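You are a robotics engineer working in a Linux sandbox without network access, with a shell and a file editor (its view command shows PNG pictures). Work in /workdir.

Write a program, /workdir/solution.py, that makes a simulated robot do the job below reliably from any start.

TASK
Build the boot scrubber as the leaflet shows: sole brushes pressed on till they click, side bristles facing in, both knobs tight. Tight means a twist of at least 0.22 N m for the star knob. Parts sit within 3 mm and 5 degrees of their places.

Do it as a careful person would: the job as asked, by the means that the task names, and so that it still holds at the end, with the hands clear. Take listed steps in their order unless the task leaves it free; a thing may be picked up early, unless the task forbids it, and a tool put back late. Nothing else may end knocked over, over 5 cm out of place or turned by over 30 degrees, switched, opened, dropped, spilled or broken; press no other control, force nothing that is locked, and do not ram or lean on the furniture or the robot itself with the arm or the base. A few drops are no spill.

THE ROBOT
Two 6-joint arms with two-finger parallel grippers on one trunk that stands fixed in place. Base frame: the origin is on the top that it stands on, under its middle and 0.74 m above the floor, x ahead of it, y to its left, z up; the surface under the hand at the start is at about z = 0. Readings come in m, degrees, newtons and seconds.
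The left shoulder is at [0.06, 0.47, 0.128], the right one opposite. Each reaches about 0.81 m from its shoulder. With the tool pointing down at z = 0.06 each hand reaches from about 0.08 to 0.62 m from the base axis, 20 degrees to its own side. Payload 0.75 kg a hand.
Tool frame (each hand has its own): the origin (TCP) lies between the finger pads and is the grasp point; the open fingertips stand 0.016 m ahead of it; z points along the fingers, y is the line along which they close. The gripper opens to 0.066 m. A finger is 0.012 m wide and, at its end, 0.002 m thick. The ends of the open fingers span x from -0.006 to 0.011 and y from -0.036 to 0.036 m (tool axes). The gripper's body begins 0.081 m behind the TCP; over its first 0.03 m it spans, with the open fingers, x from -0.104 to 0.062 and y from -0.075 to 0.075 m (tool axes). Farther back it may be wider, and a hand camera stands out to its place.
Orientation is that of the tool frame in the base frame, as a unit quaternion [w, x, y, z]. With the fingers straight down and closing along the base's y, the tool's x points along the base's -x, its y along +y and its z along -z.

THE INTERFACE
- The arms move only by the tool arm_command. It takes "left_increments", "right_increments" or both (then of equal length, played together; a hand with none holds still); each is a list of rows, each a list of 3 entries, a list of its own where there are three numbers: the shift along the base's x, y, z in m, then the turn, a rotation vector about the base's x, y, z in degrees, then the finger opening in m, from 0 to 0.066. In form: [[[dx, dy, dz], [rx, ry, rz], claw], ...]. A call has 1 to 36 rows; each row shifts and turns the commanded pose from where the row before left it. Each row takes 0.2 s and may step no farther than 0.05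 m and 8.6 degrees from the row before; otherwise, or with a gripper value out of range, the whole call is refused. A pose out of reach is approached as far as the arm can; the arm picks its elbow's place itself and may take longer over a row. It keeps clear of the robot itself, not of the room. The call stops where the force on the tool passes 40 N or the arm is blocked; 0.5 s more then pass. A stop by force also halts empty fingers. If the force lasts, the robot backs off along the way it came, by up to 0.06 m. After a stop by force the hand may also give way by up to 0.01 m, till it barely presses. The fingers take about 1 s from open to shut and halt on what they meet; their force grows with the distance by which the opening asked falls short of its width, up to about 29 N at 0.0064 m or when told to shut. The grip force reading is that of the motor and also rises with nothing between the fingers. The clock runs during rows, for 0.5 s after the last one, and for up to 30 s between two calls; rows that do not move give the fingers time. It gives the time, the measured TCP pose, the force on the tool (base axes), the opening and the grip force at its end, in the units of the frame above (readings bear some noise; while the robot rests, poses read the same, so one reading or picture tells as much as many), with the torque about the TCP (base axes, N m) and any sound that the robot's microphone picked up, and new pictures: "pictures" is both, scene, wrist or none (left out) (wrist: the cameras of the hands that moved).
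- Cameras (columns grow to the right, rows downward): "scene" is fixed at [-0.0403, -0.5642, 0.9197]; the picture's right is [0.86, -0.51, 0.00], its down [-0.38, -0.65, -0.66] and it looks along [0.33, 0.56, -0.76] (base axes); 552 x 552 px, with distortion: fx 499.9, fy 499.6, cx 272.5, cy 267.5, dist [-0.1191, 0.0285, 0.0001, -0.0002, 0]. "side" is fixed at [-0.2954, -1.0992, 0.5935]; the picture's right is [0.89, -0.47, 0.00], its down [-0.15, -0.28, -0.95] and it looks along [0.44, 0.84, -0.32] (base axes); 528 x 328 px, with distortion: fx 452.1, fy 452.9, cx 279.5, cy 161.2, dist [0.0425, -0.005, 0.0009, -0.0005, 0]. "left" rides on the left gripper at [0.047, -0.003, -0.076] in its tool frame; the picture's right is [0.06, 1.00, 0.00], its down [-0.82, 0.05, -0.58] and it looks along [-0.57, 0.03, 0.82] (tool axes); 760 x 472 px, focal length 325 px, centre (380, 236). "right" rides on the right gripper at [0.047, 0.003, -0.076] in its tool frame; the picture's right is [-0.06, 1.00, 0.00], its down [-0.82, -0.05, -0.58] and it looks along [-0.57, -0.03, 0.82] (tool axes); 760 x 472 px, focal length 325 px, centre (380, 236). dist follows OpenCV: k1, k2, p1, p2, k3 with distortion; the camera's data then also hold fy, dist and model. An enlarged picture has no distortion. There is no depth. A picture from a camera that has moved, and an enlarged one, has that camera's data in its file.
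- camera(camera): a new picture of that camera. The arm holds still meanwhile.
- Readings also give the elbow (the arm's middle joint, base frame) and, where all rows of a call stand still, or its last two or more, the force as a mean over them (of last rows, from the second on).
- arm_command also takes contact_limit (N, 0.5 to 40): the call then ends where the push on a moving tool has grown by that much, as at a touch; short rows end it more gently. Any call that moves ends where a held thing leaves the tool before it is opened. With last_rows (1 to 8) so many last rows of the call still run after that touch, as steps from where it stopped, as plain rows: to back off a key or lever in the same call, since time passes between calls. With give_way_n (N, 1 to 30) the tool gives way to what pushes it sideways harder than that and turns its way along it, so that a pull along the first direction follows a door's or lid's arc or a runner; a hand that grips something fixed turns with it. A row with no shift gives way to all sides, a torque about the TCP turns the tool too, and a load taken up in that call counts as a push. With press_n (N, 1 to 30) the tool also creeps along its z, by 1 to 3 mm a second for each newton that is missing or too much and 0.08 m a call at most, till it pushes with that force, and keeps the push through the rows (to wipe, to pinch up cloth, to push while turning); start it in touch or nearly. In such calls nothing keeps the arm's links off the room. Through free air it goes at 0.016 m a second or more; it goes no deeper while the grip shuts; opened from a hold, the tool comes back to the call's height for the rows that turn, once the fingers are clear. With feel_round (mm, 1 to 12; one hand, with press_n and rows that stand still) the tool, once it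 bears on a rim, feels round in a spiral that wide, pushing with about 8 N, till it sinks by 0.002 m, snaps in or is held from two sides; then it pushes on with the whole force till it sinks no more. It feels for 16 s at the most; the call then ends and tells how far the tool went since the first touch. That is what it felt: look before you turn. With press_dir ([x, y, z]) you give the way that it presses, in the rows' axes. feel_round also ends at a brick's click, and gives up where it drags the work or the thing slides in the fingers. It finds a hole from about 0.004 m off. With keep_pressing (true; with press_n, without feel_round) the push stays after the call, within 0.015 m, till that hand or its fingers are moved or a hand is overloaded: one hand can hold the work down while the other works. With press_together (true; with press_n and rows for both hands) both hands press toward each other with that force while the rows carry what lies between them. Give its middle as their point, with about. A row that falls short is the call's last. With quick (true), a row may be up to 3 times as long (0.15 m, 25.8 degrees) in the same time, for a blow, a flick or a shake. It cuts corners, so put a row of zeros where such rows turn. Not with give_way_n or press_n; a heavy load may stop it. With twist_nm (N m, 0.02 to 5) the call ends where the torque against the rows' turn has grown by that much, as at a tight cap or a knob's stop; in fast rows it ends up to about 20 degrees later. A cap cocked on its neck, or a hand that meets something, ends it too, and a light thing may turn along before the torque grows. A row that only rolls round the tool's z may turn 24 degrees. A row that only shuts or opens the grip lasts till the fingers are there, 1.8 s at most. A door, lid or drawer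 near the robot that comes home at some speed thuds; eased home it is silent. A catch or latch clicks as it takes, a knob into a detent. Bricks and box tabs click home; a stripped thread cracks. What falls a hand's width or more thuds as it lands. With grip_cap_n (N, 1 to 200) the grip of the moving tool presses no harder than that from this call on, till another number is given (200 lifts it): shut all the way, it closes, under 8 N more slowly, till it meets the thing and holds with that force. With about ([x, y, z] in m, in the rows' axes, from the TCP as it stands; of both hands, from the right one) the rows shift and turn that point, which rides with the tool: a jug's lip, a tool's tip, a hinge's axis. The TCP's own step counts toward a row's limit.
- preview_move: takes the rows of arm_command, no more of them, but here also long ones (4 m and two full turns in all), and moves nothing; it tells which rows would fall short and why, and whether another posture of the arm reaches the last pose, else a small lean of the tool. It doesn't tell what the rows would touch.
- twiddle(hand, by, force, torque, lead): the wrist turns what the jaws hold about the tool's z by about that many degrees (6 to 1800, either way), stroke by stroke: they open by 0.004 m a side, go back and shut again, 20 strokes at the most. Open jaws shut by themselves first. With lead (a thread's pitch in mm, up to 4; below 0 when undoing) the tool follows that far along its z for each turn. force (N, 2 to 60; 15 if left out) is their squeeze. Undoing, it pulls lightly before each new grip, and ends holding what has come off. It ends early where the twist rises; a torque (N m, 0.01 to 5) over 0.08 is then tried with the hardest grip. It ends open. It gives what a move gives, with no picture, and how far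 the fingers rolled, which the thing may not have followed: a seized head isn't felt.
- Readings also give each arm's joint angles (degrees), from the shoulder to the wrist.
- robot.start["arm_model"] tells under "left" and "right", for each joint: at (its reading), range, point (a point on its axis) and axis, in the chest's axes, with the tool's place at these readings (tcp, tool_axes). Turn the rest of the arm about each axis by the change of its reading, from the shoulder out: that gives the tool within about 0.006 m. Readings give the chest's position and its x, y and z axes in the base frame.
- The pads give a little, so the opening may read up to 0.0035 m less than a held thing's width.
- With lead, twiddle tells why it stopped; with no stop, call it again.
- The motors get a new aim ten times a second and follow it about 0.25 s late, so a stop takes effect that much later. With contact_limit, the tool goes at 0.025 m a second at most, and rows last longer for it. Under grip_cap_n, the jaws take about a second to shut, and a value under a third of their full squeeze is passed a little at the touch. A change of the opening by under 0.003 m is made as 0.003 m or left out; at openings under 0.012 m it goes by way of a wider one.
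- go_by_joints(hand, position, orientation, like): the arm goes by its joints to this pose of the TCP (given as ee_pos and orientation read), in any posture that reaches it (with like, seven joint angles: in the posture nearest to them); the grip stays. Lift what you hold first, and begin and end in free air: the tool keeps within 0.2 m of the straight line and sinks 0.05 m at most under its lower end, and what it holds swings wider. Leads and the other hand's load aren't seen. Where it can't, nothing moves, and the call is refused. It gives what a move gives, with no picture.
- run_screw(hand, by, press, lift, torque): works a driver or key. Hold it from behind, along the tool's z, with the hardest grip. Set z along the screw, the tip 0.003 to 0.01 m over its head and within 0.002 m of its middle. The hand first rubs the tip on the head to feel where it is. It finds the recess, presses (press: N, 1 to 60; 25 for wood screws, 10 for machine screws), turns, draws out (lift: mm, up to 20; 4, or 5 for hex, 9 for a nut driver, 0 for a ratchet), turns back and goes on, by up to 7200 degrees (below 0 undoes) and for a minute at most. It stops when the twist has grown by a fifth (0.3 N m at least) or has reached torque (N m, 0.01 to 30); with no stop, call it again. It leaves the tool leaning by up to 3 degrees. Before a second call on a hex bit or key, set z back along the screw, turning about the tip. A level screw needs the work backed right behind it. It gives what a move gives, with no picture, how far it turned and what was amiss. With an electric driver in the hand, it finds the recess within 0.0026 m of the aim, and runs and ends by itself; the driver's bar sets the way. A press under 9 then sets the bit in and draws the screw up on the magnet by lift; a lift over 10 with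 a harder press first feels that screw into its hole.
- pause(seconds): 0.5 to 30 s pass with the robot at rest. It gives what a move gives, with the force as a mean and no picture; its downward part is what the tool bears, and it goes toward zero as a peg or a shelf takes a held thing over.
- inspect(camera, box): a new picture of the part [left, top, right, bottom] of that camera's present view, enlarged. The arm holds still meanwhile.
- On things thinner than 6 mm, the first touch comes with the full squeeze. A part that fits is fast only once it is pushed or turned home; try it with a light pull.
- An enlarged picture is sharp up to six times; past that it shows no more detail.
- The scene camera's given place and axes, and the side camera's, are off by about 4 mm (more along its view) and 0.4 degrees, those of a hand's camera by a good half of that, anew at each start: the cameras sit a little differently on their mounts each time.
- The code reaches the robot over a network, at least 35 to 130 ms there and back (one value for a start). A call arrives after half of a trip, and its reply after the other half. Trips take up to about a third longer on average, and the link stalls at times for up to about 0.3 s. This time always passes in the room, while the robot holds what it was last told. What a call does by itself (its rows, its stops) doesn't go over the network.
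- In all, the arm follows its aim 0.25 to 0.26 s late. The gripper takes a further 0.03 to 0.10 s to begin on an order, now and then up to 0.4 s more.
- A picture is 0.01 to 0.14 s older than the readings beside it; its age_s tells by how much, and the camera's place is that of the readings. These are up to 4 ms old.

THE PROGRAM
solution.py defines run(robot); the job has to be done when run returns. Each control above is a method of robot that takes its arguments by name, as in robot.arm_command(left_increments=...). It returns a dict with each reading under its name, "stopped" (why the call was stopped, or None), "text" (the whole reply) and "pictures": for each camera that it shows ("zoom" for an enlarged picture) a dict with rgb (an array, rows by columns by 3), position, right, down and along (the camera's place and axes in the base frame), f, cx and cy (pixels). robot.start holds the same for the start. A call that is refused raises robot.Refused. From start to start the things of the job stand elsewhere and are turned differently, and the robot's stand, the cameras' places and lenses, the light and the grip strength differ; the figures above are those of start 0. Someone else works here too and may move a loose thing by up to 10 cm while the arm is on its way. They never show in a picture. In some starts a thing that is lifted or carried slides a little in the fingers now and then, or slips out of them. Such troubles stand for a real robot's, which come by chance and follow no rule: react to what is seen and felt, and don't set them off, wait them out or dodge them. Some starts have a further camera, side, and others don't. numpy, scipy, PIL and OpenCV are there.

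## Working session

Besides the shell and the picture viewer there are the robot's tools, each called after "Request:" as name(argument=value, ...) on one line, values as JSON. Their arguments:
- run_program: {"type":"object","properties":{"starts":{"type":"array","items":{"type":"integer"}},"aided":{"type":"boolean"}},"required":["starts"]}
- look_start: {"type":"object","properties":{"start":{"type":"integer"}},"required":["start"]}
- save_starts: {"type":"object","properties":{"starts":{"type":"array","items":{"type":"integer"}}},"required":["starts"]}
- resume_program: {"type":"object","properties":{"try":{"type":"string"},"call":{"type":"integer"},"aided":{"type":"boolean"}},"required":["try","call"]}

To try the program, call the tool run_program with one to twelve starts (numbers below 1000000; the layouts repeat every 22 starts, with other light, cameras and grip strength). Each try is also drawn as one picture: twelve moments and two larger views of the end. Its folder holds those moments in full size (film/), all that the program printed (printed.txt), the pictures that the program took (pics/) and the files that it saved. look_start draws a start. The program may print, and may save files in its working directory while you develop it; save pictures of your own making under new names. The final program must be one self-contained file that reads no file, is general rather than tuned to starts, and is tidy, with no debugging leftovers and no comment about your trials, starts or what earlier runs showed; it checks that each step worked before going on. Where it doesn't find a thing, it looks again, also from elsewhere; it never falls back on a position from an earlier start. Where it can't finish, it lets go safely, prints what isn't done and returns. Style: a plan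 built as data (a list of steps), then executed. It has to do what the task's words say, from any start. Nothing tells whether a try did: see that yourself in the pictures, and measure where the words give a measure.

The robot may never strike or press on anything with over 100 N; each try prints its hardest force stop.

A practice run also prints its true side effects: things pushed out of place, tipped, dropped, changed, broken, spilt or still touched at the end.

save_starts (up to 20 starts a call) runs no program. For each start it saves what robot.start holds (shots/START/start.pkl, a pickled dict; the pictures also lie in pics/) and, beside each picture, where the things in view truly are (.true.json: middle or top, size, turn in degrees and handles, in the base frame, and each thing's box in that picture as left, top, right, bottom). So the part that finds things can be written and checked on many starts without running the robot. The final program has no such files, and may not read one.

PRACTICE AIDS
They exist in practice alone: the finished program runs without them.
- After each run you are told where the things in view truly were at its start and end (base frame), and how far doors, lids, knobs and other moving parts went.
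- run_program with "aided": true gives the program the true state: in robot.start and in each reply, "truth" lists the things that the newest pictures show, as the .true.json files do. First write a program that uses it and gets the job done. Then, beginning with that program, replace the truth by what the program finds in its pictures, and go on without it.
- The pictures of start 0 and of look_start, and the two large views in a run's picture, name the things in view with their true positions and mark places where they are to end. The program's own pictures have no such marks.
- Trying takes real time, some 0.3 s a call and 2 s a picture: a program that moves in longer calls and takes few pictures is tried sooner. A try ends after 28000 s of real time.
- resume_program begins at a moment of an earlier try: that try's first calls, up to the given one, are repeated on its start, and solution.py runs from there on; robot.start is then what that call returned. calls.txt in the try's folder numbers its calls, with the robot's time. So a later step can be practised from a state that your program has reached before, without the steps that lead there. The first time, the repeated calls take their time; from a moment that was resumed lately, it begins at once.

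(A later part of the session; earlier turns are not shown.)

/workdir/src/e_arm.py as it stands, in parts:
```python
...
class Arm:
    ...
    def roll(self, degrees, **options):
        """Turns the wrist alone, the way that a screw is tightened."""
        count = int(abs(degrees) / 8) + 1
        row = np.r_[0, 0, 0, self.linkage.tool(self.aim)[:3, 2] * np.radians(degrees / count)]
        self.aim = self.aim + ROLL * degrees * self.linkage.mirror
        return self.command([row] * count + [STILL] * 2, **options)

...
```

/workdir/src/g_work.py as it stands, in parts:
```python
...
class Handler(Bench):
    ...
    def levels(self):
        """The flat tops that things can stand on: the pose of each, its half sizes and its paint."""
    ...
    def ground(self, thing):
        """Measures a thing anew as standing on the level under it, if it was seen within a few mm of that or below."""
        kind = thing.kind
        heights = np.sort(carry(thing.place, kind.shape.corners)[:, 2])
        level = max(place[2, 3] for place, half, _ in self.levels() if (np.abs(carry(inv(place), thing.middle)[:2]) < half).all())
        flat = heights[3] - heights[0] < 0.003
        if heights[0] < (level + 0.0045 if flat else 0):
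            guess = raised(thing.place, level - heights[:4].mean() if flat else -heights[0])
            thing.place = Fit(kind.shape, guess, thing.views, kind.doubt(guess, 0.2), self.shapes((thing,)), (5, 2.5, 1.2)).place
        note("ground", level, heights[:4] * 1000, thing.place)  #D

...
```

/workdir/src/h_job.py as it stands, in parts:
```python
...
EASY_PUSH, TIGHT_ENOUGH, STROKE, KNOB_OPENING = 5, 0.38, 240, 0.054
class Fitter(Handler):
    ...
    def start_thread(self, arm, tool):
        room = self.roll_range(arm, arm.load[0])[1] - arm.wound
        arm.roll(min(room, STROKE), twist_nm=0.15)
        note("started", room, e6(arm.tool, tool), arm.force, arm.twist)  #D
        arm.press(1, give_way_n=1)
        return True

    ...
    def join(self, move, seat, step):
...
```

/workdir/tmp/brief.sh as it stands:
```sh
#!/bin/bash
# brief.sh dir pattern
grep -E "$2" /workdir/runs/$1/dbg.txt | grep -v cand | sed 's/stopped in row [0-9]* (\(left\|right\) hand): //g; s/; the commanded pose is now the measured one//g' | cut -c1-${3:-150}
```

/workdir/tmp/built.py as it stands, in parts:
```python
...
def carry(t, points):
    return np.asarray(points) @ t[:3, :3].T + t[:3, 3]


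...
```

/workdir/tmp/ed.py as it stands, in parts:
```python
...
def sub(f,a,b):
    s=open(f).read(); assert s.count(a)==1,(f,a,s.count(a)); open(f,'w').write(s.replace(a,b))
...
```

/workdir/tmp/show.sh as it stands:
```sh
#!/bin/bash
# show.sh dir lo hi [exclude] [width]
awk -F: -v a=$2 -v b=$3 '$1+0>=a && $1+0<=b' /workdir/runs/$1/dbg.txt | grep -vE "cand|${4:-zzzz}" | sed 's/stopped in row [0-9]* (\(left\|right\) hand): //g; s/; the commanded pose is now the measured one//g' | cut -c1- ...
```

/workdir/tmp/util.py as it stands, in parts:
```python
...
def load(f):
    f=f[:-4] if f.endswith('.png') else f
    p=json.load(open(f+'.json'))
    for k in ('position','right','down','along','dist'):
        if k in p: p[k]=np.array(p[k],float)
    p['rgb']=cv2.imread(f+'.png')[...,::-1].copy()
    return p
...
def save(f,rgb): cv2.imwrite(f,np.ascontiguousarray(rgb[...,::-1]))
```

```bash
cd /workdir; cat > tmp/t60.py <<'E'
import re,glob,sys
for d in sorted(glob.glob('runs/0[23]*')):
    try: L=[l.rstrip() for l in open(d+'/dbg.txt') if 'cand' not in l]
    except: continue
    for i,l in enumerate(L):
        if ' started ' in l:
            lo=[x for x in L[max(0,i-4):i] if ' lower ' in x or ' felt ' in x]
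            seat=[x for x in L[i:i+14] if 'SEAT' in x]
            print(d[5:], '|', ' '.join(lo[-1].split()[1:]) if lo else '', '|', ' '.join(l.split()[2:]), '|', ' '.join(seat[0].split()[4:]) if seat else '')
E
python tmp/t60.py | tail -45 | cut -c1-250
```

```text
023_start13 | lower 6 [0.48 -0.43 8.49 -0.38 -0.09 -0.10] [0.50 -0.80 10.4] 0.0346 | 160 [-0.88 1.29 6.06 2.34 -10.5 -159.3] [-3.50 5.00 1.70] 0.0704 | 0.877 [-1.19 0.07 7.38 0.22 -0.37 19.0]
023_start13 | lower 6 [0.63 -0.92 7.88 -0.16 0.07 -0.08] [-0.40 4.50 10.6] 0.0346 | 60 [0.64 -1.20 7.23 -0.71 0.83 -60.0] [-0.70 3.10 5.40] 0.0445 | 0.846 [-0.68 1.09 7.56 -0.27 -0.25 0.00]
025_start1 | lower 6 [0.15 -0.09 7.49 0.05 -0.05 0.15] [-0.50 0.20 14.9] 0.0344 | 70 [0.25 1.20 7.07 -1.00 -1.32 -69.4] [-2.30 0.90 14.8] 0.0303 | 0.821 [0.06 0.31 8.58 0.37 0.17 -10.3]
025_start1 | lower 6 [0.01 -0.03 7.62 -0.09 -0.07 0.00] [4.20 -7.40 2.20] 0.0344 | 80 [0.00 1.57 7.29 -1.11 -0.76 -79.6] [-1.00 1.80 -10.1] 0.072 | 0.831 [-0.24 0.07 7.46 -0.59 -0.01 -19.4]
025_start12 | lower 6 [-0.11 -0.96 8.25 -0.14 -0.11 0.06] [-0.10 -1.00 11.7] 0.0344 | 40 [-0.02 -0.66 7.95 0.38 -0.23 -40.0] [0.20 0.70 10.9] 0.0298 | 0.733 [-0.06 -0.06 8.25 0.11 0.16 20.5]
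025_start3 | lower 6 [-0.29 0.59 8.04 -0.18 -0.28 -0.07] [-0.30 0.90 11.4] 0.0346 | 250 [1.43 1.18 5.23 -3.76 -3.02 120.2] [-0.40 2.00 2.60] 0.0603 | 0.81 [-0.22 0.11 7.50 0.49 0.42 -0.10]
025_start3 | lower 6 [0.33 0.71 8.61 -0.27 -0.20 0.32] [2.90 -5.50 1.50] 0.0346 | 200 [-2.48 1.53 8.98 -11.4 3.43 159.8] [-1.40 3.00 -1.00] 0.0476 | 0.826 [-0.47 0.54 6.37 0.24 0.16 -19.8]
025_start9 | lower 6 [0.41 -0.09 8.21 -0.75 -0.33 0.11] [2.20 -2.40 8.80] 0.0345 | 80 [0.22 0.31 7.24 -3.92 -5.64 -79.6] [-1.30 0.80 5.50] 0.0576 | 0.885 [0.44 1.32 6.97 -0.10 -0.25 -20.7]
030_start26 | lower 6 [0.22 -0.18 6.80 0.07 0.06 0.14] [-0.80 2.00 13.6] 0.0345 | 60 [0.31 -0.07 6.40 -0.95 -0.16 -59.8] [1.00 0.10 6.90] 0.0385 | 0.864 [0.66 0.79 7.98 -0.19 0.14 0.18]
030_start26 | lower 6 [-1.26 -0.31 8.33 -0.47 0.09 -0.00] [-0.20 -3.40 1.10] 0.0345 | 80 [-0.96 0.39 6.35 -0.23 0.06 -79.6] [-1.00 -0.50 2.30] 0.037 | 0.854 [-0.66 -0.00 5.18 -1.54 0.28 -19.0]
030_start28 | lower 6 [-0.16 -0.21 6.84 -0.01 0.09 0.03] [-0.70 2.70 13.5] 0.0345 | 90 [-0.14 -0.62 6.44 -0.43 -1.40 -89.5] [1.50 1.00 12.9] 0.0321 | 0.876 [0.60 0.52 6.48 -0.27 -0.18 29.9]
030_start28 | lower 6 [-0.20 0.14 7.16 -0.12 -0.16 -0.02] [0.40 0.50 2.80] 0.0345 | 70 [-0.19 0.75 6.70 -1.36 -1.67 -69.9] [0.80 -0.50 7.00] 0.0426 | 0.865 [0.47 0.10 6.95 0.07 -0.06 -10.7]
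030_start38 | lower 6 [0.49 -0.20 6.89 -0.40 0.03 0.10] [1.20 -2.50 6.90] 0.0343 | 100 [0.15 1.38 6.88 -0.31 1.47 -99.2] [-1.40 0.40 7.90] 0.0576 | 0.776 [-1.65 0.82 6.71 -0.77 0.49 20.6]
030_start38 | lower 6 [0.10 -0.20 6.62 -0.07 -0.27 0.04] [1.00 0.10 11.2] 0.0343 | 60 [0.87 0.80 6.41 1.63 -0.03 -59.6] [2.30 1.00 10.5] 0.0798 | 0.815 [-0.24 0.89 8.23 0.58 0.10 0.57]
030_start39 | lower 6 [-0.21 0.46 6.94 0.06 0.06 -0.05] [-0.40 0.50 14.5] 0.0345 | 70 [-0.11 0.96 6.65 0.56 1.62 -69.9] [-2.90 1.30 14.2] 0.0434 | 0.833 [0.10 0.00 7.42 -0.34 -0.07 -9.77]
030_start39 | lower 6 [1.01 0.66 7.83 -0.09 -0.21 0.17] [-0.40 0.10 0.10] 0.0344 | 200 [0.97 0.59 4.62 -14.5 6.73 160.1] [0.00 2.60 4.70] 0.108 | 0.818 [-0.16 -0.19 6.70 -0.40 0.46 -18.7]
030_start40 | lower 6 [0.03 -1.33 7.54 -0.04 -0.30 -0.23] [0.80 -1.70 8.40] 0.0343 | 210 [-2.11 -0.75 5.49 -7.18 2.11 150.4] [-1.80 2.20 2.70] 0.0892 | 0.831 [0.05 -0.39 6.87 0.26 -0.66 -29.8]
030_start40 | lower 6 [-0.25 -1.39 7.45 -0.09 0.04 0.01] [0.80 0.60 15.7] 0.0343 | 60 [-0.17 -1.39 7.15 0.14 -0.18 -59.6] [-0.30 0.90 9.90] 0.0229 | 0.839 [0.43 0.31 7.02 0.32 -0.21 0.41]
038_start46 | lower 6 [-0.10 -0.91 8.05 0.00 0.03 -0.06] [-1.30 -0.50 2.10] 0.0346 | 110 [-1.21 1.65 6.61 -1.48 1.13 -110.0] [-3.60 3.00 7.60] 0.0251 | 0.753 [-0.48 -0.76 7.17 0.06 0.33 10.2]
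038_start46 | lower 6 [0.98 -0.18 8.84 -0.52 -0.33 0.01] [3.40 -7.00 3.10] 0.034 | 190 [0.39 0.84 11.4 -8.33 3.38 170.1] [0.10 -1.70 -1.70] 0.0197 | 0.0414 [-0.43 1.94 13.8 5.87 -2.62 -2.87]
038_start46 | lower 6 [-0.02 0.00 7.33 0.17 0.15 -0.10] [1.70 -3.80 0.90] 0.0346 | 130 [0.54 -1.30 7.05 -0.44 -6.99 -129.7] [3.70 -4.90 -8.30] 0.0295 | 0.814 [0.36 0.21 6.10 0.24 -0.77 -10.6]
038_start51 | lower 6 [0.80 -0.24 7.50 -0.28 -0.39 -0.02] [1.90 -4.00 7.20] 0.0345 | 220 [3.47 -1.11 5.99 -8.00 1.56 140.7] [4.90 -4.10 -3.20] 0.0987 | 0.847 [-1.35 0.29 6.70 -0.11 0.42 20.0]
038_start51 | lower 6 [1.43 0.17 6.73 -0.11 -0.29 0.25] [0.10 0.80 14.5] 0.0345 | 110 [0.07 -0.65 5.56 7.47 2.07 -109.1] [0.90 0.50 7.20] 0.0494 | 0.781 [-0.58 -0.04 6.98 -0.05 -0.18 9.80]
038_start57 | lower 6 [-0.35 -0.26 7.39 -0.01 -0.08 0.09] [1.00 0.50 3.50] 0.0346 | 100 [-0.23 -0.67 6.92 -1.21 0.08 -99.6] [-1.00 1.00 3.10] 0.0144 | 0.851 [-1.01 -0.37 7.19 -0.24 0.09 20.6]
038_start59 | felt [0.29 0.28 6.50 -0.23 -0.91 -0.00] [4.20 -0.50 15.3] 0.0347 | 30 [0.20 0.28 6.12 0.47 -1.56 -29.3] [5.10 -0.60 12.1] 0.0786 | 0.84 [0.73 0.51 6.92 0.71 0.04 -29.9]
038_start63 | lower 6 [0.97 -0.35 7.79 -0.06 -0.05 0.03] [0.10 0.40 1.20] 0.0345 | 150 [0.48 -0.46 6.30 -1.59 6.65 -149.4] [0.80 -0.60 9.60] 0.0681 | 0.887 [-0.87 -0.85 5.79 -0.46 -0.01 29.5]
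038_start63 | lower 6 [0.12 0.76 7.75 -0.13 -0.08 -0.26] [0.40 1.00 11.6] 0.0346 | 240 [-3.04 2.28 5.17 -4.90 -1.60 120.2] [-2.40 7.10 7.40] 0.0989 | 0.867 [-0.77 0.01 6.28 -0.17 0.33 -1.27]
038_start64 | lower 6 [1.58 -0.34 7.24 -0.02 0.07 0.12] [1.00 0.00 2.20] 0.0345 | 180 [-1.04 0.92 4.23 0.37 4.09 -179.6] [-2.50 2.40 10.7] 0.0639 | 0.801 [-0.79 -1.30 7.80 -0.31 0.72 0.43]
038_start64 | felt [1.13 -0.85 6.01 -0.68 -0.19 -0.81] [-4.50 7.90 8.30] 0.0343 | 200 [0.97 -0.51 -0.48 -17.9 8.35 158.2] [-3.90 9.40 2.90] 0.0968 | 0.844 [0.21 0.32 6.73 0.97 -0.97 -21.9]
```

```bash
cd /workdir; cat > tmp/t60.py <<'E'
import re,glob,sys
for d in sorted(glob.glob('runs/03*')):
    try: L=[l.rstrip() for l in open(d+'/dbg.txt') if 'cand' not in l]
    except: continue
    for i,l in enumerate(L):
        if ' started ' in l:
            lo=[x for x in L[max(0,i-4):i] if ' lower ' in x]
            me=[x for x in L[max(0,i-9):i] if ' measure ' in x]
            sh=[x for x in L[max(0,i-22):i] if ' shut ' in x]
            print(d[5:], '|', sh[-1].split('] ')[-1] if sh else '', '|', me[-1].split('] ',1)[1] if me else '', '|', ' '.join(lo[-1].split()[3:6]) if lo else '')
E
python tmp/t60.py | tail -45 | cut -c1-250; tmp/show.sh 038_start46 563 578 "in step|route|preview|sight" 190; ls runs/038_start46/*.png runs/038_start46/*.jpg | grep -E "5[78]"
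```

```text
030_start26 | [1.78 -0.58 2.00 -0.28 -0.32 -0.26] | (0.816 0.679) [1.37 -0.11 0.86 -0.05 0.86 0.05] | [0.22 -0.18 6.80
030_start26 | [-1.66 -1.03 -0.59 -0.17 -0.15 -0.16] | (0.84 0) [-1.08 0.03 1.04 -0.18 -0.23 -0.08] | [-1.26 -0.31 8.33
030_start28 | [0.47 0.13 0.07 0.09 -0.10 0.01] | (0.797 0.617) [0.28 0.01 0.77 0.35 0.56 -0.13] | [-0.16 -0.21 6.84
030_start28 | [-0.36 0.03 2.26 -0.21 -0.40 0.01] | (0.7 0.294) [1.44 -0.30 1.29 -0.12 1.81 -0.03] | [-0.20 0.14 7.16
030_start38 | [-0.06 -0.51 -1.11 0.01 0.08 -0.08] | (0.807 0.64) [0.42 0.31 -1.54 -0.51 -0.56 -0.32] | [0.49 -0.20 6.89
030_start38 | [0.68 -0.95 0.55 0.10 -0.03 -0.20] | (0.873 0.635) [0.01 0.05 -0.66 -0.33 -1.16 0.38] | [0.10 -0.20 6.62
030_start39 | [-0.65 1.56 0.01 -0.09 -0.04 0.01] | (0.819 0.675) [0.30 -0.08 -0.10 -1.02 -0.99 0.19] | [-0.21 0.46 6.94
030_start39 | [-0.46 -0.62 -0.86 -0.21 -0.11 0.30] | (0.867 0) [1.84 0.06 -0.17 0.46 5.51 0.24] | [1.01 0.66 7.83
030_start40 | [0.90 0.39 -1.28 -0.02 0.37 -0.19] | (0.878 0.633) [0.75 0.14 -0.10 0.09 3.37 -0.20] | [0.03 -1.33 7.54
030_start40 | [-0.31 0.50 0.21 -0.06 -0.27 -0.02] | (0.889 0.688) [-0.23 0.07 1.76 -0.23 -0.75 0.10] | [-0.25 -1.39 7.45
038_start46 | [0.39 -1.13 -1.06 -0.18 0.03 0.13] | (0.74 0.473) [-0.31 0.33 -0.31 -0.04 -0.63 -0.02] | [-0.10 -0.91 8.05
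038_start46 | [-0.78 -0.80 -0.28 -0.03 0.15 -0.01] | (0.838 0) [2.71 -0.20 -5.36 0.37 2.56 -1.07] | [0.98 -0.18 8.84
038_start46 | [0.14 0.91 -1.90 0.19 0.08 0.08] | (0.718 0.76) [0.53 0.06 0.48 0.08 2.67 -0.18] | [-0.02 0.00 7.33
038_start51 | [-0.98 -2.42 -0.65 0.02 -0.05 -0.04] | (0.885 0.627) [0.57 0.28 -0.22 -0.16 2.91 -0.54] | [0.80 -0.24 7.50
038_start51 | [0.33 -0.40 0.41 0.06 -0.02 0.09] | (0.698 0.653) [1.13 0.06 -0.12 1.10 3.80 0.19] | [1.43 0.17 6.73
038_start57 | [-0.63 0.46 -1.02 0.25 0.04 0.08] | (0.757 0.708) [0.15 0.28 -1.84 -0.74 0.21 0.24] | [-0.35 -0.26 7.39
038_start59 | [0.21 -0.01 0.14 -0.14 0.14 0.17] | (0.799 0.453) [1.03 0.03 -1.13 0.06 0.19 -0.02] | [-0.67 -0.03 9.74
038_start63 | [0.06 0.61 -0.08 -0.08 0.13 -0.10] | (0.877 0.7) [-1.41 0.16 -0.00 0.69 -2.84 -0.21] | [0.97 -0.35 7.79
038_start63 | [0.27 1.93 -1.13 -0.13 0.22 0.24] | (0.774 0.481) [1.30 -0.04 -1.21 0.74 2.59 -1.19] | [0.12 0.76 7.75
038_start64 | [0.63 -1.10 -0.02 0.04 -0.22 0.11] | (0.775 0) [-0.69 0.05 0.33 0.86 -0.23 -0.08] | [1.58 -0.34 7.24
038_start64 | [-0.36 0.70 -0.51 -0.01 -0.08 0.44] | (0.866 0) [1.72 -0.03 -0.40 1.49 5.96 -0.67] | [0.48 0.38 10.4
563:1361 measure (0.599 0.773 0.804) [0.70 0.92 1.35 0.07 0.07 -0.31] (0.649 0.577 0.737) [-0.30 -0.10 -6.12 1.05 -0.04 1.23]
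563:1361 SEAT star knob 0.717 [-0.56 -0.02 -1.00 0.61 0.65 -14.9]
563:1361 KEPT 7 step
564:1361 frame 0.841 [0.23 0.22 0.00 -0.00 0.01 -0.04]
570:1371 seek star knob <406.0 304.9 4.2|y117.8 t2.9>
570:1371 ground 0 [3.61 3.63 3.64 3.68] <407.3 307.5 0.7|y118.1 t2.8>
570:1371 plan star knob 5 1.1 left <0.0 0.0 30.0|y90.0 t180.0> <331.7 8.3 110.0|y59.4 t0.0> 0.058 0.047
572:1376 pre <408.2 306.7 1.2|y118.0 t2.3> (0.455 0.0978 0.826) [0.89 -0.84 0.48 -0.45 0.27 -0.03]
575:1382 at grip [0.82 -1.35 -1.26 4.05 -0.30 2.13] [1.30 -1.10 1.00]
576:1383 shut 0.034 0.036 [-1.90 -0.20 1.10] [-0.78 -0.80 -0.28 -0.03 0.15 -0.01]
577:1386 lifted 0.034 [0.30 -0.50 -2.20]
577:1386 KEPT 7 seat step
578:1386 frame 0.849 [-0.07 -0.03 0.00 -0.01 0.01 0.00]
runs/038_start46/s570_star.jpg
runs/038_start46/s572_pre.jpg
runs/038_start46/s581_hover.jpg
runs/038_start46/s758_pre.jpg
```

```bash
cd /workdir; python - <<'E'
from PIL import Image
ims=[Image.open(f'runs/038_start46/{n}') for n in ('s570_star.jpg','s572_pre.jpg','s581_hover.jpg')]
print([i.size for i in ims])
W=max(i.width for i in ims); H=sum(i.height for i in ims)
o=Image.new('RGB',(W,H)); y=0
for i in ims: o.paste(i,(0,y)); y+=i.height
o.save('tmp/v.png')
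E
grep -E "seek board|seek star" runs/038_start46/dbg.txt | head -12; cat tmp/r1.txt | tail -n +12
```

```text
[(840, 420), (760, 472), (1520, 552)]
55:137 seek star knob <293.7 509.5 -0.8|y98.2 t2.1>
55:137 seek star knob <399.8 293.0 18.2|y-109.2 t69.5>
55:137 seek board <287.0 341.9 -0.7|y-179.9 t0.1>
473:1002 seek star knob <295.1 510.1 -4.3|y99.1 t0.9>
570:1371 seek star knob <406.0 304.9 4.2|y117.8 t2.9>
600:1433 seek star knob <438.1 -103.5 11.3|y-65.8 t50.0>
605:1452 seek star knob <436.1 -105.1 16.4|y-82.5 t87.4>
617:1488 seek star knob <436.7 -105.3 14.8|y-96.3 t82.3>
629:1527 seek star knob <435.4 -105.5 9.9|y-100.0 t69.5>
647:1583 seek star knob <438.6 -106.7 16.5|y-108.8 t88.5>
659:1622 seek star knob None
675:1671 seek star knob <442.4 -98.9 3.0|y-64.8 t51.4>
038_start58 81 yellow sole brush 2 scene <349.1 104.9 25.4|y-2.2 t74.3> -> <339.9 63.1 15.7|y179.2 t0.3>
038_start58 368 black sole brush 2 scene None -> <301.6 486.9 16.7|y179.4 t92.6>
038_start58 368 black sole brush 2 scene None -> <301.6 486.9 16.7|y179.4 t92.6>
038_start58 370 black sole brush 2 scene None -> <301.6 486.9 16.7|y179.4 t92.6>
038_start58 370 black sole brush 2 scene None -> <301.6 486.9 16.7|y179.4 t92.6>
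038_start58 403 black sole brush 2 scene None -> <301.6 486.8 16.8|y179.4 t92.6>
038_start58 403 black sole brush 2 scene None -> <301.6 486.8 16.8|y179.4 t92.6>
038_start58 405 black sole brush 2 scene None -> <301.6 487.0 16.6|y179.4 t92.7>
038_start58 405 black sole brush 2 scene None -> <301.6 487.0 16.6|y179.4 t92.7>
```

View /workdir/tmp/v.png

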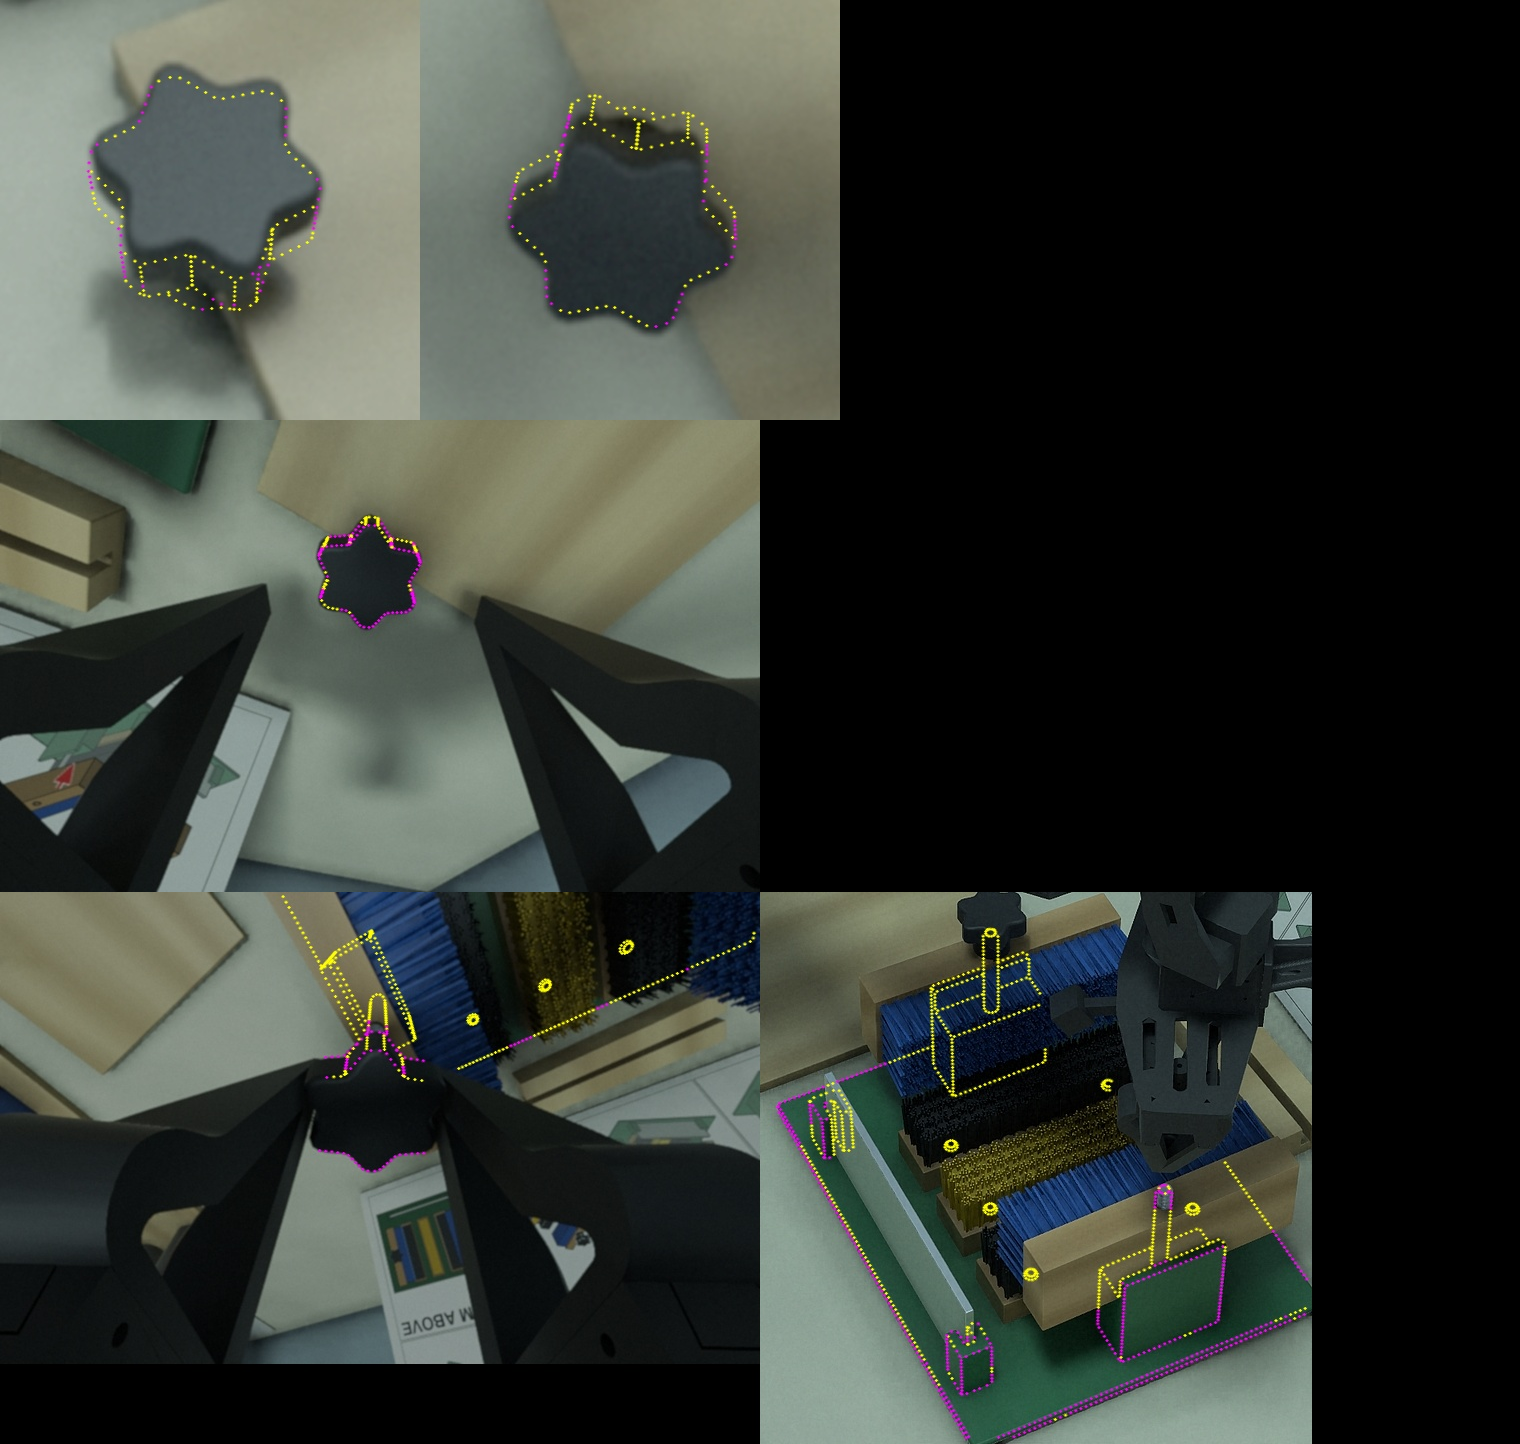

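```bash
cd /workdir; ls runs/038_start46 | grep -vE "^k[0-9]|^s[0-9]"; ls shots | head -50; python - <<'E'
import json,glob
for s in (2,24,46):
    for f in glob.glob(f'shots/{s}/pics/*scene.true.json')+glob.glob(f'shots/{s}/*scene.true.json'):
        print(f); t=json.load(open(f))
        for x in (t if isinstance(t,list) else t.get('things',t)):
            print({k:v for k,v in x.items() if k!='box'})
E
```

```text
calls.txt
dbg.txt
film
film.png
log.pkl
pics
printed.txt
seeks.pkl
solution.py
0
1
10
11
12
13
14
15
16
17
18
19
2
20
21
22
23
24
25
26
27
28
29
3
30
31
32
33
34
35
36
37
38
39
4
5
6
7
8
9
shots/2/pics/000_scene.true.json
{'name': 'scrubber frame', 'centre': [0.318, 0.105, 0.061], 'size': [0.26, 0.21, 0.122], 'yaw': -92.0, 'tilt': 0, 'foot_top_z': [0.0, 0.122]}
{'name': 'mud bar', 'centre': [0.469, 0.143, 0.038], 'size': [0.18, 0.005, 0.06], 'yaw': -88.0, 'tilt': 0, 'foot_top_z': [0.008, 0.068]}
{'name': 'blue side brush', 'centre': [0.186, -0.106, 0.033], 'size': [0.054, 0.15, 0.05], 'yaw': -83.0, 'tilt': 0, 'foot_top_z': [0.008, 0.058]}
{'name': 'blue side brush', 'centre': [0.197, -0.193, 0.033], 'size': [0.054, 0.15, 0.05], 'yaw': -83.0, 'tilt': 0, 'foot_top_z': [0.008, 0.058]}
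{'name': 'black sole brush', 'centre': [0.524, 0.44, 0.017], 'size': [0.034, 0.15, 0.045], 'yaw': 87.0, 'tilt': 92, 'foot_top_z': [-0.001, 0.035]}
{'name': 'yellow sole brush', 'centre': [0.25, 0.276, 0.031], 'size': [0.034, 0.15, 0.045], 'yaw': -90.0, 'tilt': 0, 'foot_top_z': [0.008, 0.053]}
{'name': 'black sole brush', 'centre': [0.231, 0.363, 0.025], 'size': [0.034, 0.15, 0.045], 'yaw': 122.0, 'tilt': 92, 'foot_top_z': [0.007, 0.043]}
{'name': 'star knob', 'centre': [0.299, 0.507, 0.015], 'size': [0.04, 0.036, 0.029], 'yaw': -51.0, 'tilt': 0, 'foot_top_z': [0.0, 0.029]}
{'name': 'star knob', 'centre': [0.41, 0.301, 0.023], 'size': [0.04, 0.036, 0.029], 'yaw': -153.0, 'tilt': 0, 'foot_top_z': [0.008, 0.037]}
{'name': 'yellow glove cap', 'centre': [0.4, -0.385, 0.036], 'size': [0.041, 0.041, 0.055], 'yaw': -90.0, 'tilt': 0, 'foot_top_z': [0.008, 0.063]}
{'name': 'blower unit', 'centre': [0.316, -0.6, 0.043], 'size': [0.3, 0.187, 0.086], 'yaw': -90.0, 'tilt': 0, 'foot_top_z': [0.0, 0.086]}
{'name': 'blue filter cover', 'centre': [0.26, -0.348, 0.022], 'size': [0.086, 0.058, 0.028], 'yaw': -90.0, 'tilt': 0, 'foot_top_z': [0.008, 0.036]}
{'name': 'orange boot nozzle', 'centre': [0.383, -0.311, 0.048], 'size': [0.041, 0.076, 0.08], 'yaw': -90.0, 'tilt': 0, 'foot_top_z': [0.008, 0.088]}
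{'name': 'short tube', 'centre': [0.475, -0.385, 0.052], 'size': [0.038, 0.038, 0.088], 'yaw': -90.0, 'tilt': 0, 'foot_top_z': [0.008, 0.096]}
{'name': 'sole brush board', 'centre': [0.291, 0.34, 0.004], 'size': [0.17, 0.24, 0.008], 'yaw': -90.0, 'tilt': 0, 'foot_top_z': [0.0, 0.008]}
{'name': 'long tube', 'centre': [0.475, -0.311, 0.082], 'size': [0.038, 0.038, 0.148], 'yaw': -90.0, 'tilt': 0, 'foot_top_z': [0.008, 0.156]}
shots/24/pics/000_scene.true.json
{'name': 'scrubber frame', 'centre': [0.318, 0.105, 0.061], 'size': [0.26, 0.21, 0.122], 'yaw': -92.0, 'tilt': 0, 'foot_top_z': [0.0, 0.122]}
{'name': 'mud bar', 'centre': [0.469, 0.143, 0.038], 'size': [0.18, 0.005, 0.06], 'yaw': -88.0, 'tilt': 0, 'foot_top_z': [0.008, 0.068]}
{'name': 'blue side brush', 'centre': [0.186, -0.106, 0.033], 'size': [0.054, 0.15, 0.05], 'yaw': -83.0, 'tilt': 0, 'foot_top_z': [0.008, 0.058]}
{'name': 'blue side brush', 'centre': [0.197, -0.193, 0.033], 'size': [0.054, 0.15, 0.05], 'yaw': -83.0, 'tilt': 0, 'foot_top_z': [0.008, 0.058]}
{'name': 'black sole brush', 'centre': [0.524, 0.44, 0.017], 'size': [0.034, 0.15, 0.045], 'yaw': 87.0, 'tilt': 92, 'foot_top_z': [-0.001, 0.035]}
{'name': 'yellow sole brush', 'centre': [0.25, 0.276, 0.031], 'size': [0.034, 0.15, 0.045], 'yaw': -90.0, 'tilt': 0, 'foot_top_z': [0.008, 0.053]}
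{'name': 'black sole brush', 'centre': [0.231, 0.363, 0.025], 'size': [0.034, 0.15, 0.045], 'yaw': 122.0, 'tilt': 92, 'foot_top_z': [0.007, 0.043]}
{'name': 'star knob', 'centre': [0.299, 0.507, 0.015], 'size': [0.04, 0.036, 0.029], 'yaw': -51.0, 'tilt': 0, 'foot_top_z': [0.0, 0.029]}
{'name': 'star knob', 'centre': [0.41, 0.301, 0.023], 'size': [0.04, 0.036, 0.029], 'yaw': -153.0, 'tilt': 0, 'foot_top_z': [0.008, 0.037]}
{'name': 'yellow glove cap', 'centre': [0.4, -0.385, 0.036], 'size': [0.041, 0.041, 0.055], 'yaw': -90.0, 'tilt': 0, 'foot_top_z': [0.008, 0.063]}
{'name': 'blower unit', 'centre': [0.316, -0.6, 0.043], 'size': [0.3, 0.187, 0.086], 'yaw': -90.0, 'tilt': 0, 'foot_top_z': [0.0, 0.086]}
{'name': 'blue filter cover', 'centre': [0.26, -0.348, 0.022], 'size': [0.086, 0.058, 0.028], 'yaw': -90.0, 'tilt': 0, 'foot_top_z': [0.008, 0.036]}
{'name': 'orange boot nozzle', 'centre': [0.383, -0.311, 0.048], 'size': [0.041, 0.076, 0.08], 'yaw': -90.0, 'tilt': 0, 'foot_top_z': [0.008, 0.088]}
{'name': 'short tube', 'centre': [0.475, -0.385, 0.052], 'size': [0.038, 0.038, 0.088], 'yaw': -90.0, 'tilt': 0, 'foot_top_z': [0.008, 0.096]}
{'name': 'long tube', 'centre': [0.475, -0.311, 0.082], 'size': [0.038, 0.038, 0.148], 'yaw': -90.0, 'tilt': 0, 'foot_top_z': [0.008, 0.156]}
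{'name': 'cover board', 'centre': [0.36, -0.348, 0.012], 'size': [0.14, 0.29, 0.024], 'yaw': -90.0, 'tilt': 0, 'foot_top_z': [0.0, 0.024]}
```

View /workdir/runs/038_start46/film.png

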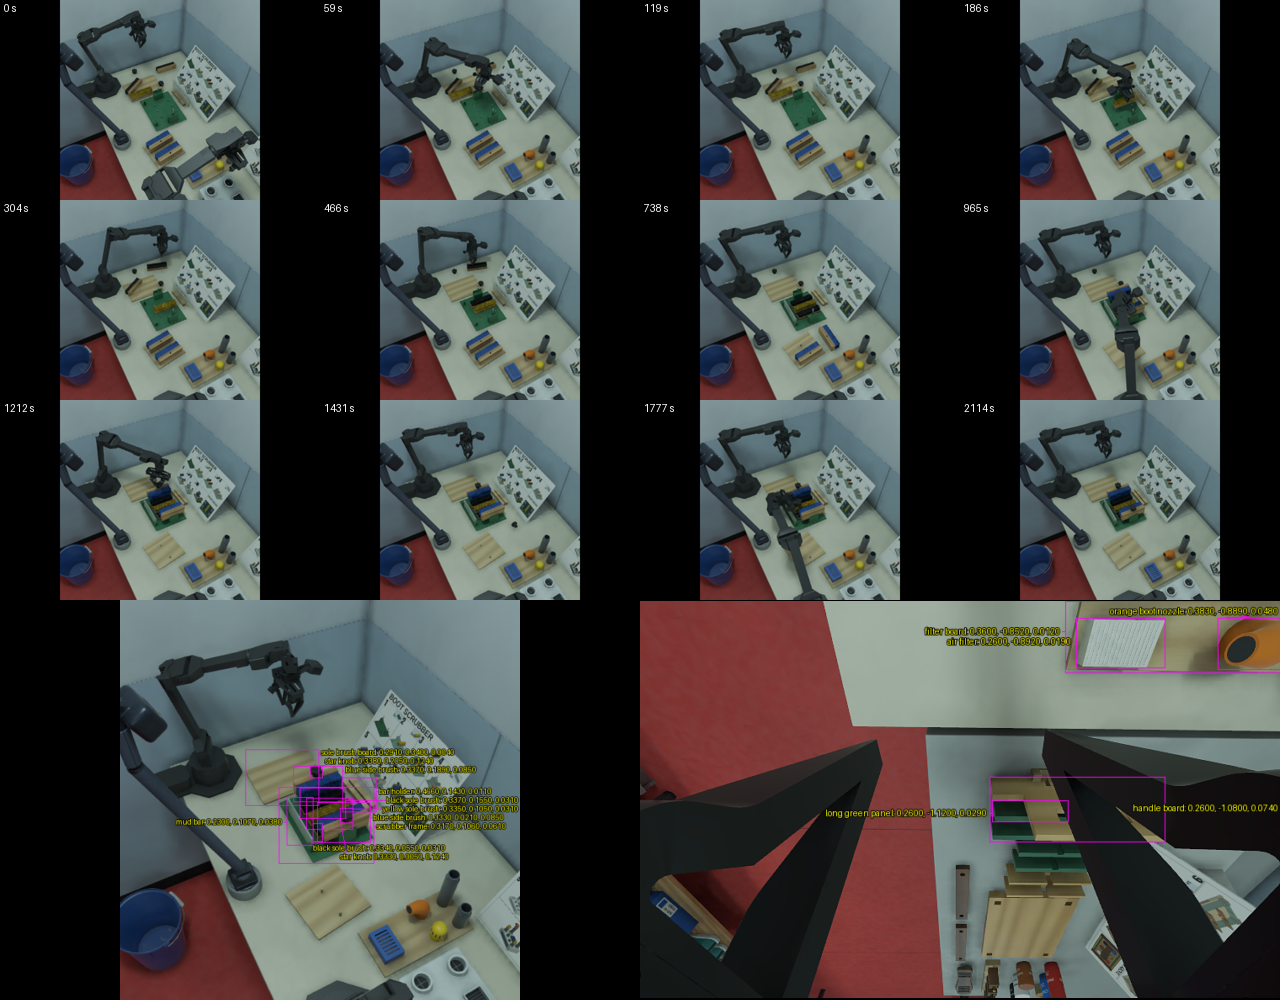

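```bash
cd /workdir; cat tmp/ed.py; python - <<'E'
import sys; sys.path.insert(0,'tmp')
from ed import *
sub(W,'''        kind = thing.kind
        heights = np.sort(carry(thing.place, kind.shape.corners)[:, 2])
        level = max(place[2, 3] for place, half, _ in self.levels() if (np.abs(carry(inv(place), thing.middle)[:2]) < half).all())
''','''        kind, corners = thing.kind, carry(thing.place, thing.kind.shape.corners)
        heights = np.sort(corners[:, 2])
        footing = (corners[corners[:, 2] < heights[0] + 0.003] + thing.middle) / 2
        level = max(place[2, 3] for place, half, _ in self.levels() if (np.abs(carry(inv(place), footing)[:, :2]) < half).all(1).any())
''')
sub(J,"arm.roll(min(room, STROKE), twist_nm=0.15)","arm.roll(min(room, 120), twist_nm=0.15)")
E
tmp/show.sh 038_start49 120 215 "in step|route|preview|sight|plan|stage" 170
```

```text
V='/workdir/src/b_vision.py'; P='/workdir/src/c_parts.py'; K='/workdir/src/d_kin.py'; A='/workdir/src/e_arm.py'; B='/workdir/src/f_bench.py'; W='/workdir/src/g_work.py'; J='/workdir/src/h_job.py'
def sub(f,a,b):
    s=open(f).read(); assert s.count(a)==1,(f,a,s.count(a)); open(f,'w').write(s.replace(a,b))
def span(f,a,b,new):
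    """replace from the start of a up to the start of b"""
    s=open(f).read(); assert s.count(a)==1,(f,a,s.count(a)); i=s.index(a); j=s.index(b,i+1) if b else len(s); open(f,'w').write(s[:i]+new+s[j:])
121:268 press 16 [0.29 -0.39 0.51 -0.36 -0.00 -0.15] [-3.60 4.30 20.8] 0
122:270 press 30 [0.28 -0.13 0.27 -1.12 -0.51 -0.13] [-2.30 6.30 33.5] 0
123:273 press 30 [0.28 -0.03 0.27 -1.12 -0.51 -0.13] [-1.50 3.20 30.6] 0
124:276 press 30 [0.28 -0.03 0.27 -1.12 -0.51 -0.13] [-1.80 2.40 27.6] 0
125:278 eased [-0.25 0.45 0.57 -1.02 -0.39 -0.13] [3.50 -5.30 4.40] 0
127:280 frame 0.607 [0.45 0.74 -0.00 0.02 -0.01 0.00]
133:285 measure (0.936 0.652 0.765) [0.29 0.10 0.18 0.14 -0.11 -0.00] (0.586 0.861) [-0.07 0.13 -0.96 -0.24 -0.33 -0.05]
136:291 over [-0.66 -0.05 15.8 -0.13 0.04 0.08]
137:292 lower 5 [-0.12 0.11 5.09 -0.11 0.00 0.04] [0.00 0.60 1.40] 0.0313
139:296 press 16 [0.08 -0.36 1.09 -0.44 -0.14 0.07] [-1.80 2.80 20.6] 0
140:299 press 30 [0.13 -0.11 0.86 -0.88 -0.52 -0.03] [-2.60 3.60 33.4] 0
141:301 press 30 [0.13 -0.11 0.96 -0.88 -0.52 -0.03] [-0.80 1.50 28.0] 0
142:304 press 30 [0.15 -0.11 0.96 -0.99 -0.53 -0.03] [-1.70 4.00 31.4] 0
143:306 eased [-0.71 1.04 1.30 -1.64 -1.03 -0.00] [2.60 -5.20 7.00] 0
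145:308 frame 0.576 [-0.53 -0.38 0.01 -0.01 0.00 -0.03]
151:313 measure (0.915 0.668 0.761) [0.86 0.49 0.08 0.12 -0.15 0.06] (0.601 0.862) [0.05 0.00 -0.13 -0.12 0.35 0.04]
154:319 over [0.46 0.48 15.9 0.28 -0.02 0.01]
155:320 lower 5 [-0.46 0.22 4.36 0.08 -0.07 0.09] [1.30 0.90 1.70] 0.0313
157:324 press 16 [0.23 0.08 1.43 -0.40 0.23 -0.01] [-2.30 4.20 19.4] 0
158:327 press 30 [0.10 0.42 1.20 -1.07 -0.16 0.01] [-2.40 4.90 34.1] 0
159:329 press 30 [0.10 0.52 1.20 -1.07 -0.16 0.01] [-1.10 2.20 29.2] 0
160:332 press 30 [0.10 0.52 1.20 -1.07 -0.16 0.01] [-2.00 4.60 32.0] 0
161:334 eased [-0.56 1.18 1.75 -1.60 -0.65 -0.08] [3.40 -6.00 5.70] 0
163:336 frame 0.564 [0.01 0.27 0.01 -0.00 0.00 -0.03]
169:341 measure (0.926 0.685 0.781) [0.72 0.55 0.03 0.16 -0.22 0.06] (0.575 0.866) [-0.30 -0.07 -0.13 0.15 -0.40 0.09]
172:347 over [-0.11 -0.03 15.7 0.18 0.12 -0.17]
173:348 lower 5 [0.23 0.02 5.57 0.09 0.08 0.02] [-0.40 -0.30 0.40] 0.0313
175:352 press 16 [0.23 -0.05 1.18 -0.24 -0.08 -0.06] [-1.80 2.10 19.3] 0
176:355 press 30 [0.30 0.16 1.08 -0.92 -0.24 -0.05] [-2.50 4.80 27.1] 0
177:357 press 30 [0.30 0.16 1.08 -0.92 -0.24 -0.05] [-2.00 2.00 28.7] 0
178:360 press 30 [0.31 0.26 1.08 -1.04 -0.24 -0.05] [-2.40 3.30 32.6] 0
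179:362 eased [-0.60 1.37 1.97 -2.00 -1.23 -0.12] [2.20 -5.80 7.40] 0
180:364 SETBACK the yellow sole brush wouldn't go on
185:376 set 2 [-0.03 0.39 2.40 -0.12 -0.07 0.12] [0.40 0.70 0.40]
186:377 set -2 [0.45 -0.16 0.21 -0.23 -0.19 0.26] [-2.60 2.10 14.5]
187:379 set -5 [0.57 -0.45 -0.08 -0.34 -0.20 0.15] [-4.20 3.90 24.3]
189:382 let go <272.4 259.5 8.7|y174.9 t0.4> [0.00 0.50 0.90] 0
193:389 KEPT 0 step
194:389 frame 0.678 [-0.06 -0.04 0.01 -0.00 0.01 -0.03]
200:398 seek yellow sole brush <272.0 260.3 6.3|y175.3 t0.3>
200:398 ground 0 [5.94 5.96 6.73 6.75] <272.0 260.3 6.3|y175.3 t0.3>
203:413 pre <272.8 259.5 6.5|y175.5 t0.3> (0.732 0.782 0.844) [0.87 -0.78 0.19 -0.01 0.02 0.19]
206:418 at grip [-0.64 0.11 -0.14 0.05 3.87 -1.23] [-0.20 -0.80 2.20]
207:420 shut 0.0313 0.032 [-0.30 -0.30 6.00] [-0.71 -0.21 -0.11 -0.25 -0.00 -0.05]
208:422 lifted 0.0313 [0.60 0.40 -3.00]
208:422 KEPT 0 seat step
209:422 frame 0.689 [0.11 0.22 0.01 0.00 -0.01 0.01]
214:432 measure (0.607 0.593 0.641) [0.70 -0.36 0.22 0.09 -0.17 -0.14] (0.692 0.897) [0.14 -0.14 -0.93 0.96 0.22 0.38]
```

```bash
cd /workdir; tmp/brief.sh 038_start58 "SETBACK|KEPT|trouble|SEAT|let go" 130; cat tmp/r1.txt | tail -n +21
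```

```text
56:138 KEPT 0 step
70:185 KEPT 0 seat step
74:191 trouble the left arm was stopped: the held thing left the tool
74:191 SETBACK the part isn't held as it should be
78:199 KEPT 0 step
100:243 let go <157.6 159.4 8.3|y-89.8 t32.0> [-1.10 0.60 1.40] 0
112:270 KEPT 0 seat step
116:277 trouble the left arm was stopped: the held thing left the tool
116:277 SETBACK the part isn't held as it should be
120:285 KEPT 0 step
134:309 KEPT 0 seat step
149:332 let go <352.6 113.2 -5.8|y-179.9 t2.8> [1.30 -1.50 3.10] 1
157:351 SEAT yellow sole brush 0.678 [-2.23 2.82 -7.22 0.30 -5.02 -0.12]
157:351 KEPT 1 step
179:395 let go <283.6 401.8 15.6|y-150.8 t31.5> [0.90 -1.40 1.30] 1
192:426 KEPT 1 seat step
248:519 trouble the left arm was stopped: the held thing left the tool
248:519 SETBACK the part isn't held as it should be
253:532 KEPT 1 step
288:603 SETBACK the black sole brush wasn't found
288:603 KEPT 1 step
361:667 SETBACK the left arm was stopped: the held thing left the tool
365:674 KEPT 1 step
400:744 SETBACK the black sole brush wasn't found
400:744 KEPT 1 step
439:821 let go <288.5 369.2 25.4|y-119.7 t91.3> [-0.20 -0.10 0.90] 1
459:866 let go <275.8 382.4 16.4|y180.0 t31.9> [0.30 -0.80 1.00] 1
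471:894 KEPT 1 seat step
479:906 trouble the left arm was stopped: the force on the tool passed its limit at 46 N (the readings are from after the stop)
488:916 trouble the left arm was stopped: the force on the tool passed its limit at 43 N (the readings are from after the stop)
497:925 trouble the left arm was stopped: the force on the tool passed its limit at 44 N (the readings are from after the stop)
506:934 trouble the left arm was stopped: the force on the tool passed its limit at 44 N (the readings are from after the stop)
515:944 trouble the left arm was stopped: the force on the tool passed its limit at 42 N (the readings are from after the stop)
516:945 SETBACK the black sole brush wouldn't go on
524:962 let go <274.5 378.9 9.1|y179.9 t0.4> [0.40 0.00 1.50] 0
528:969 KEPT 1 step
542:993 KEPT 1 seat step
550:1005 trouble the left arm was stopped: the force on the tool passed its limit at 46 N (the readings are from after the stop)
560:1016 trouble the left arm was stopped: the force on the tool passed its limit at 46 N (the readings are from after the stop)
570:1028 trouble the left arm was stopped: the force on the tool passed its limit at 48 N (the readings are from after the stop)
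579:1038 trouble the left arm was stopped: the force on the tool passed its limit at 42 N (the readings are from after the stop)
038_start58 done 53
038_start59 229 mud bar 2 hand <461.2 106.8 11.9|y11.4 t0.3> -> None
038_start59 done 20
030_start33 2 frame 2 scene None -> <275.0 113.1 -1.9|y-5.8 t0.4>
```

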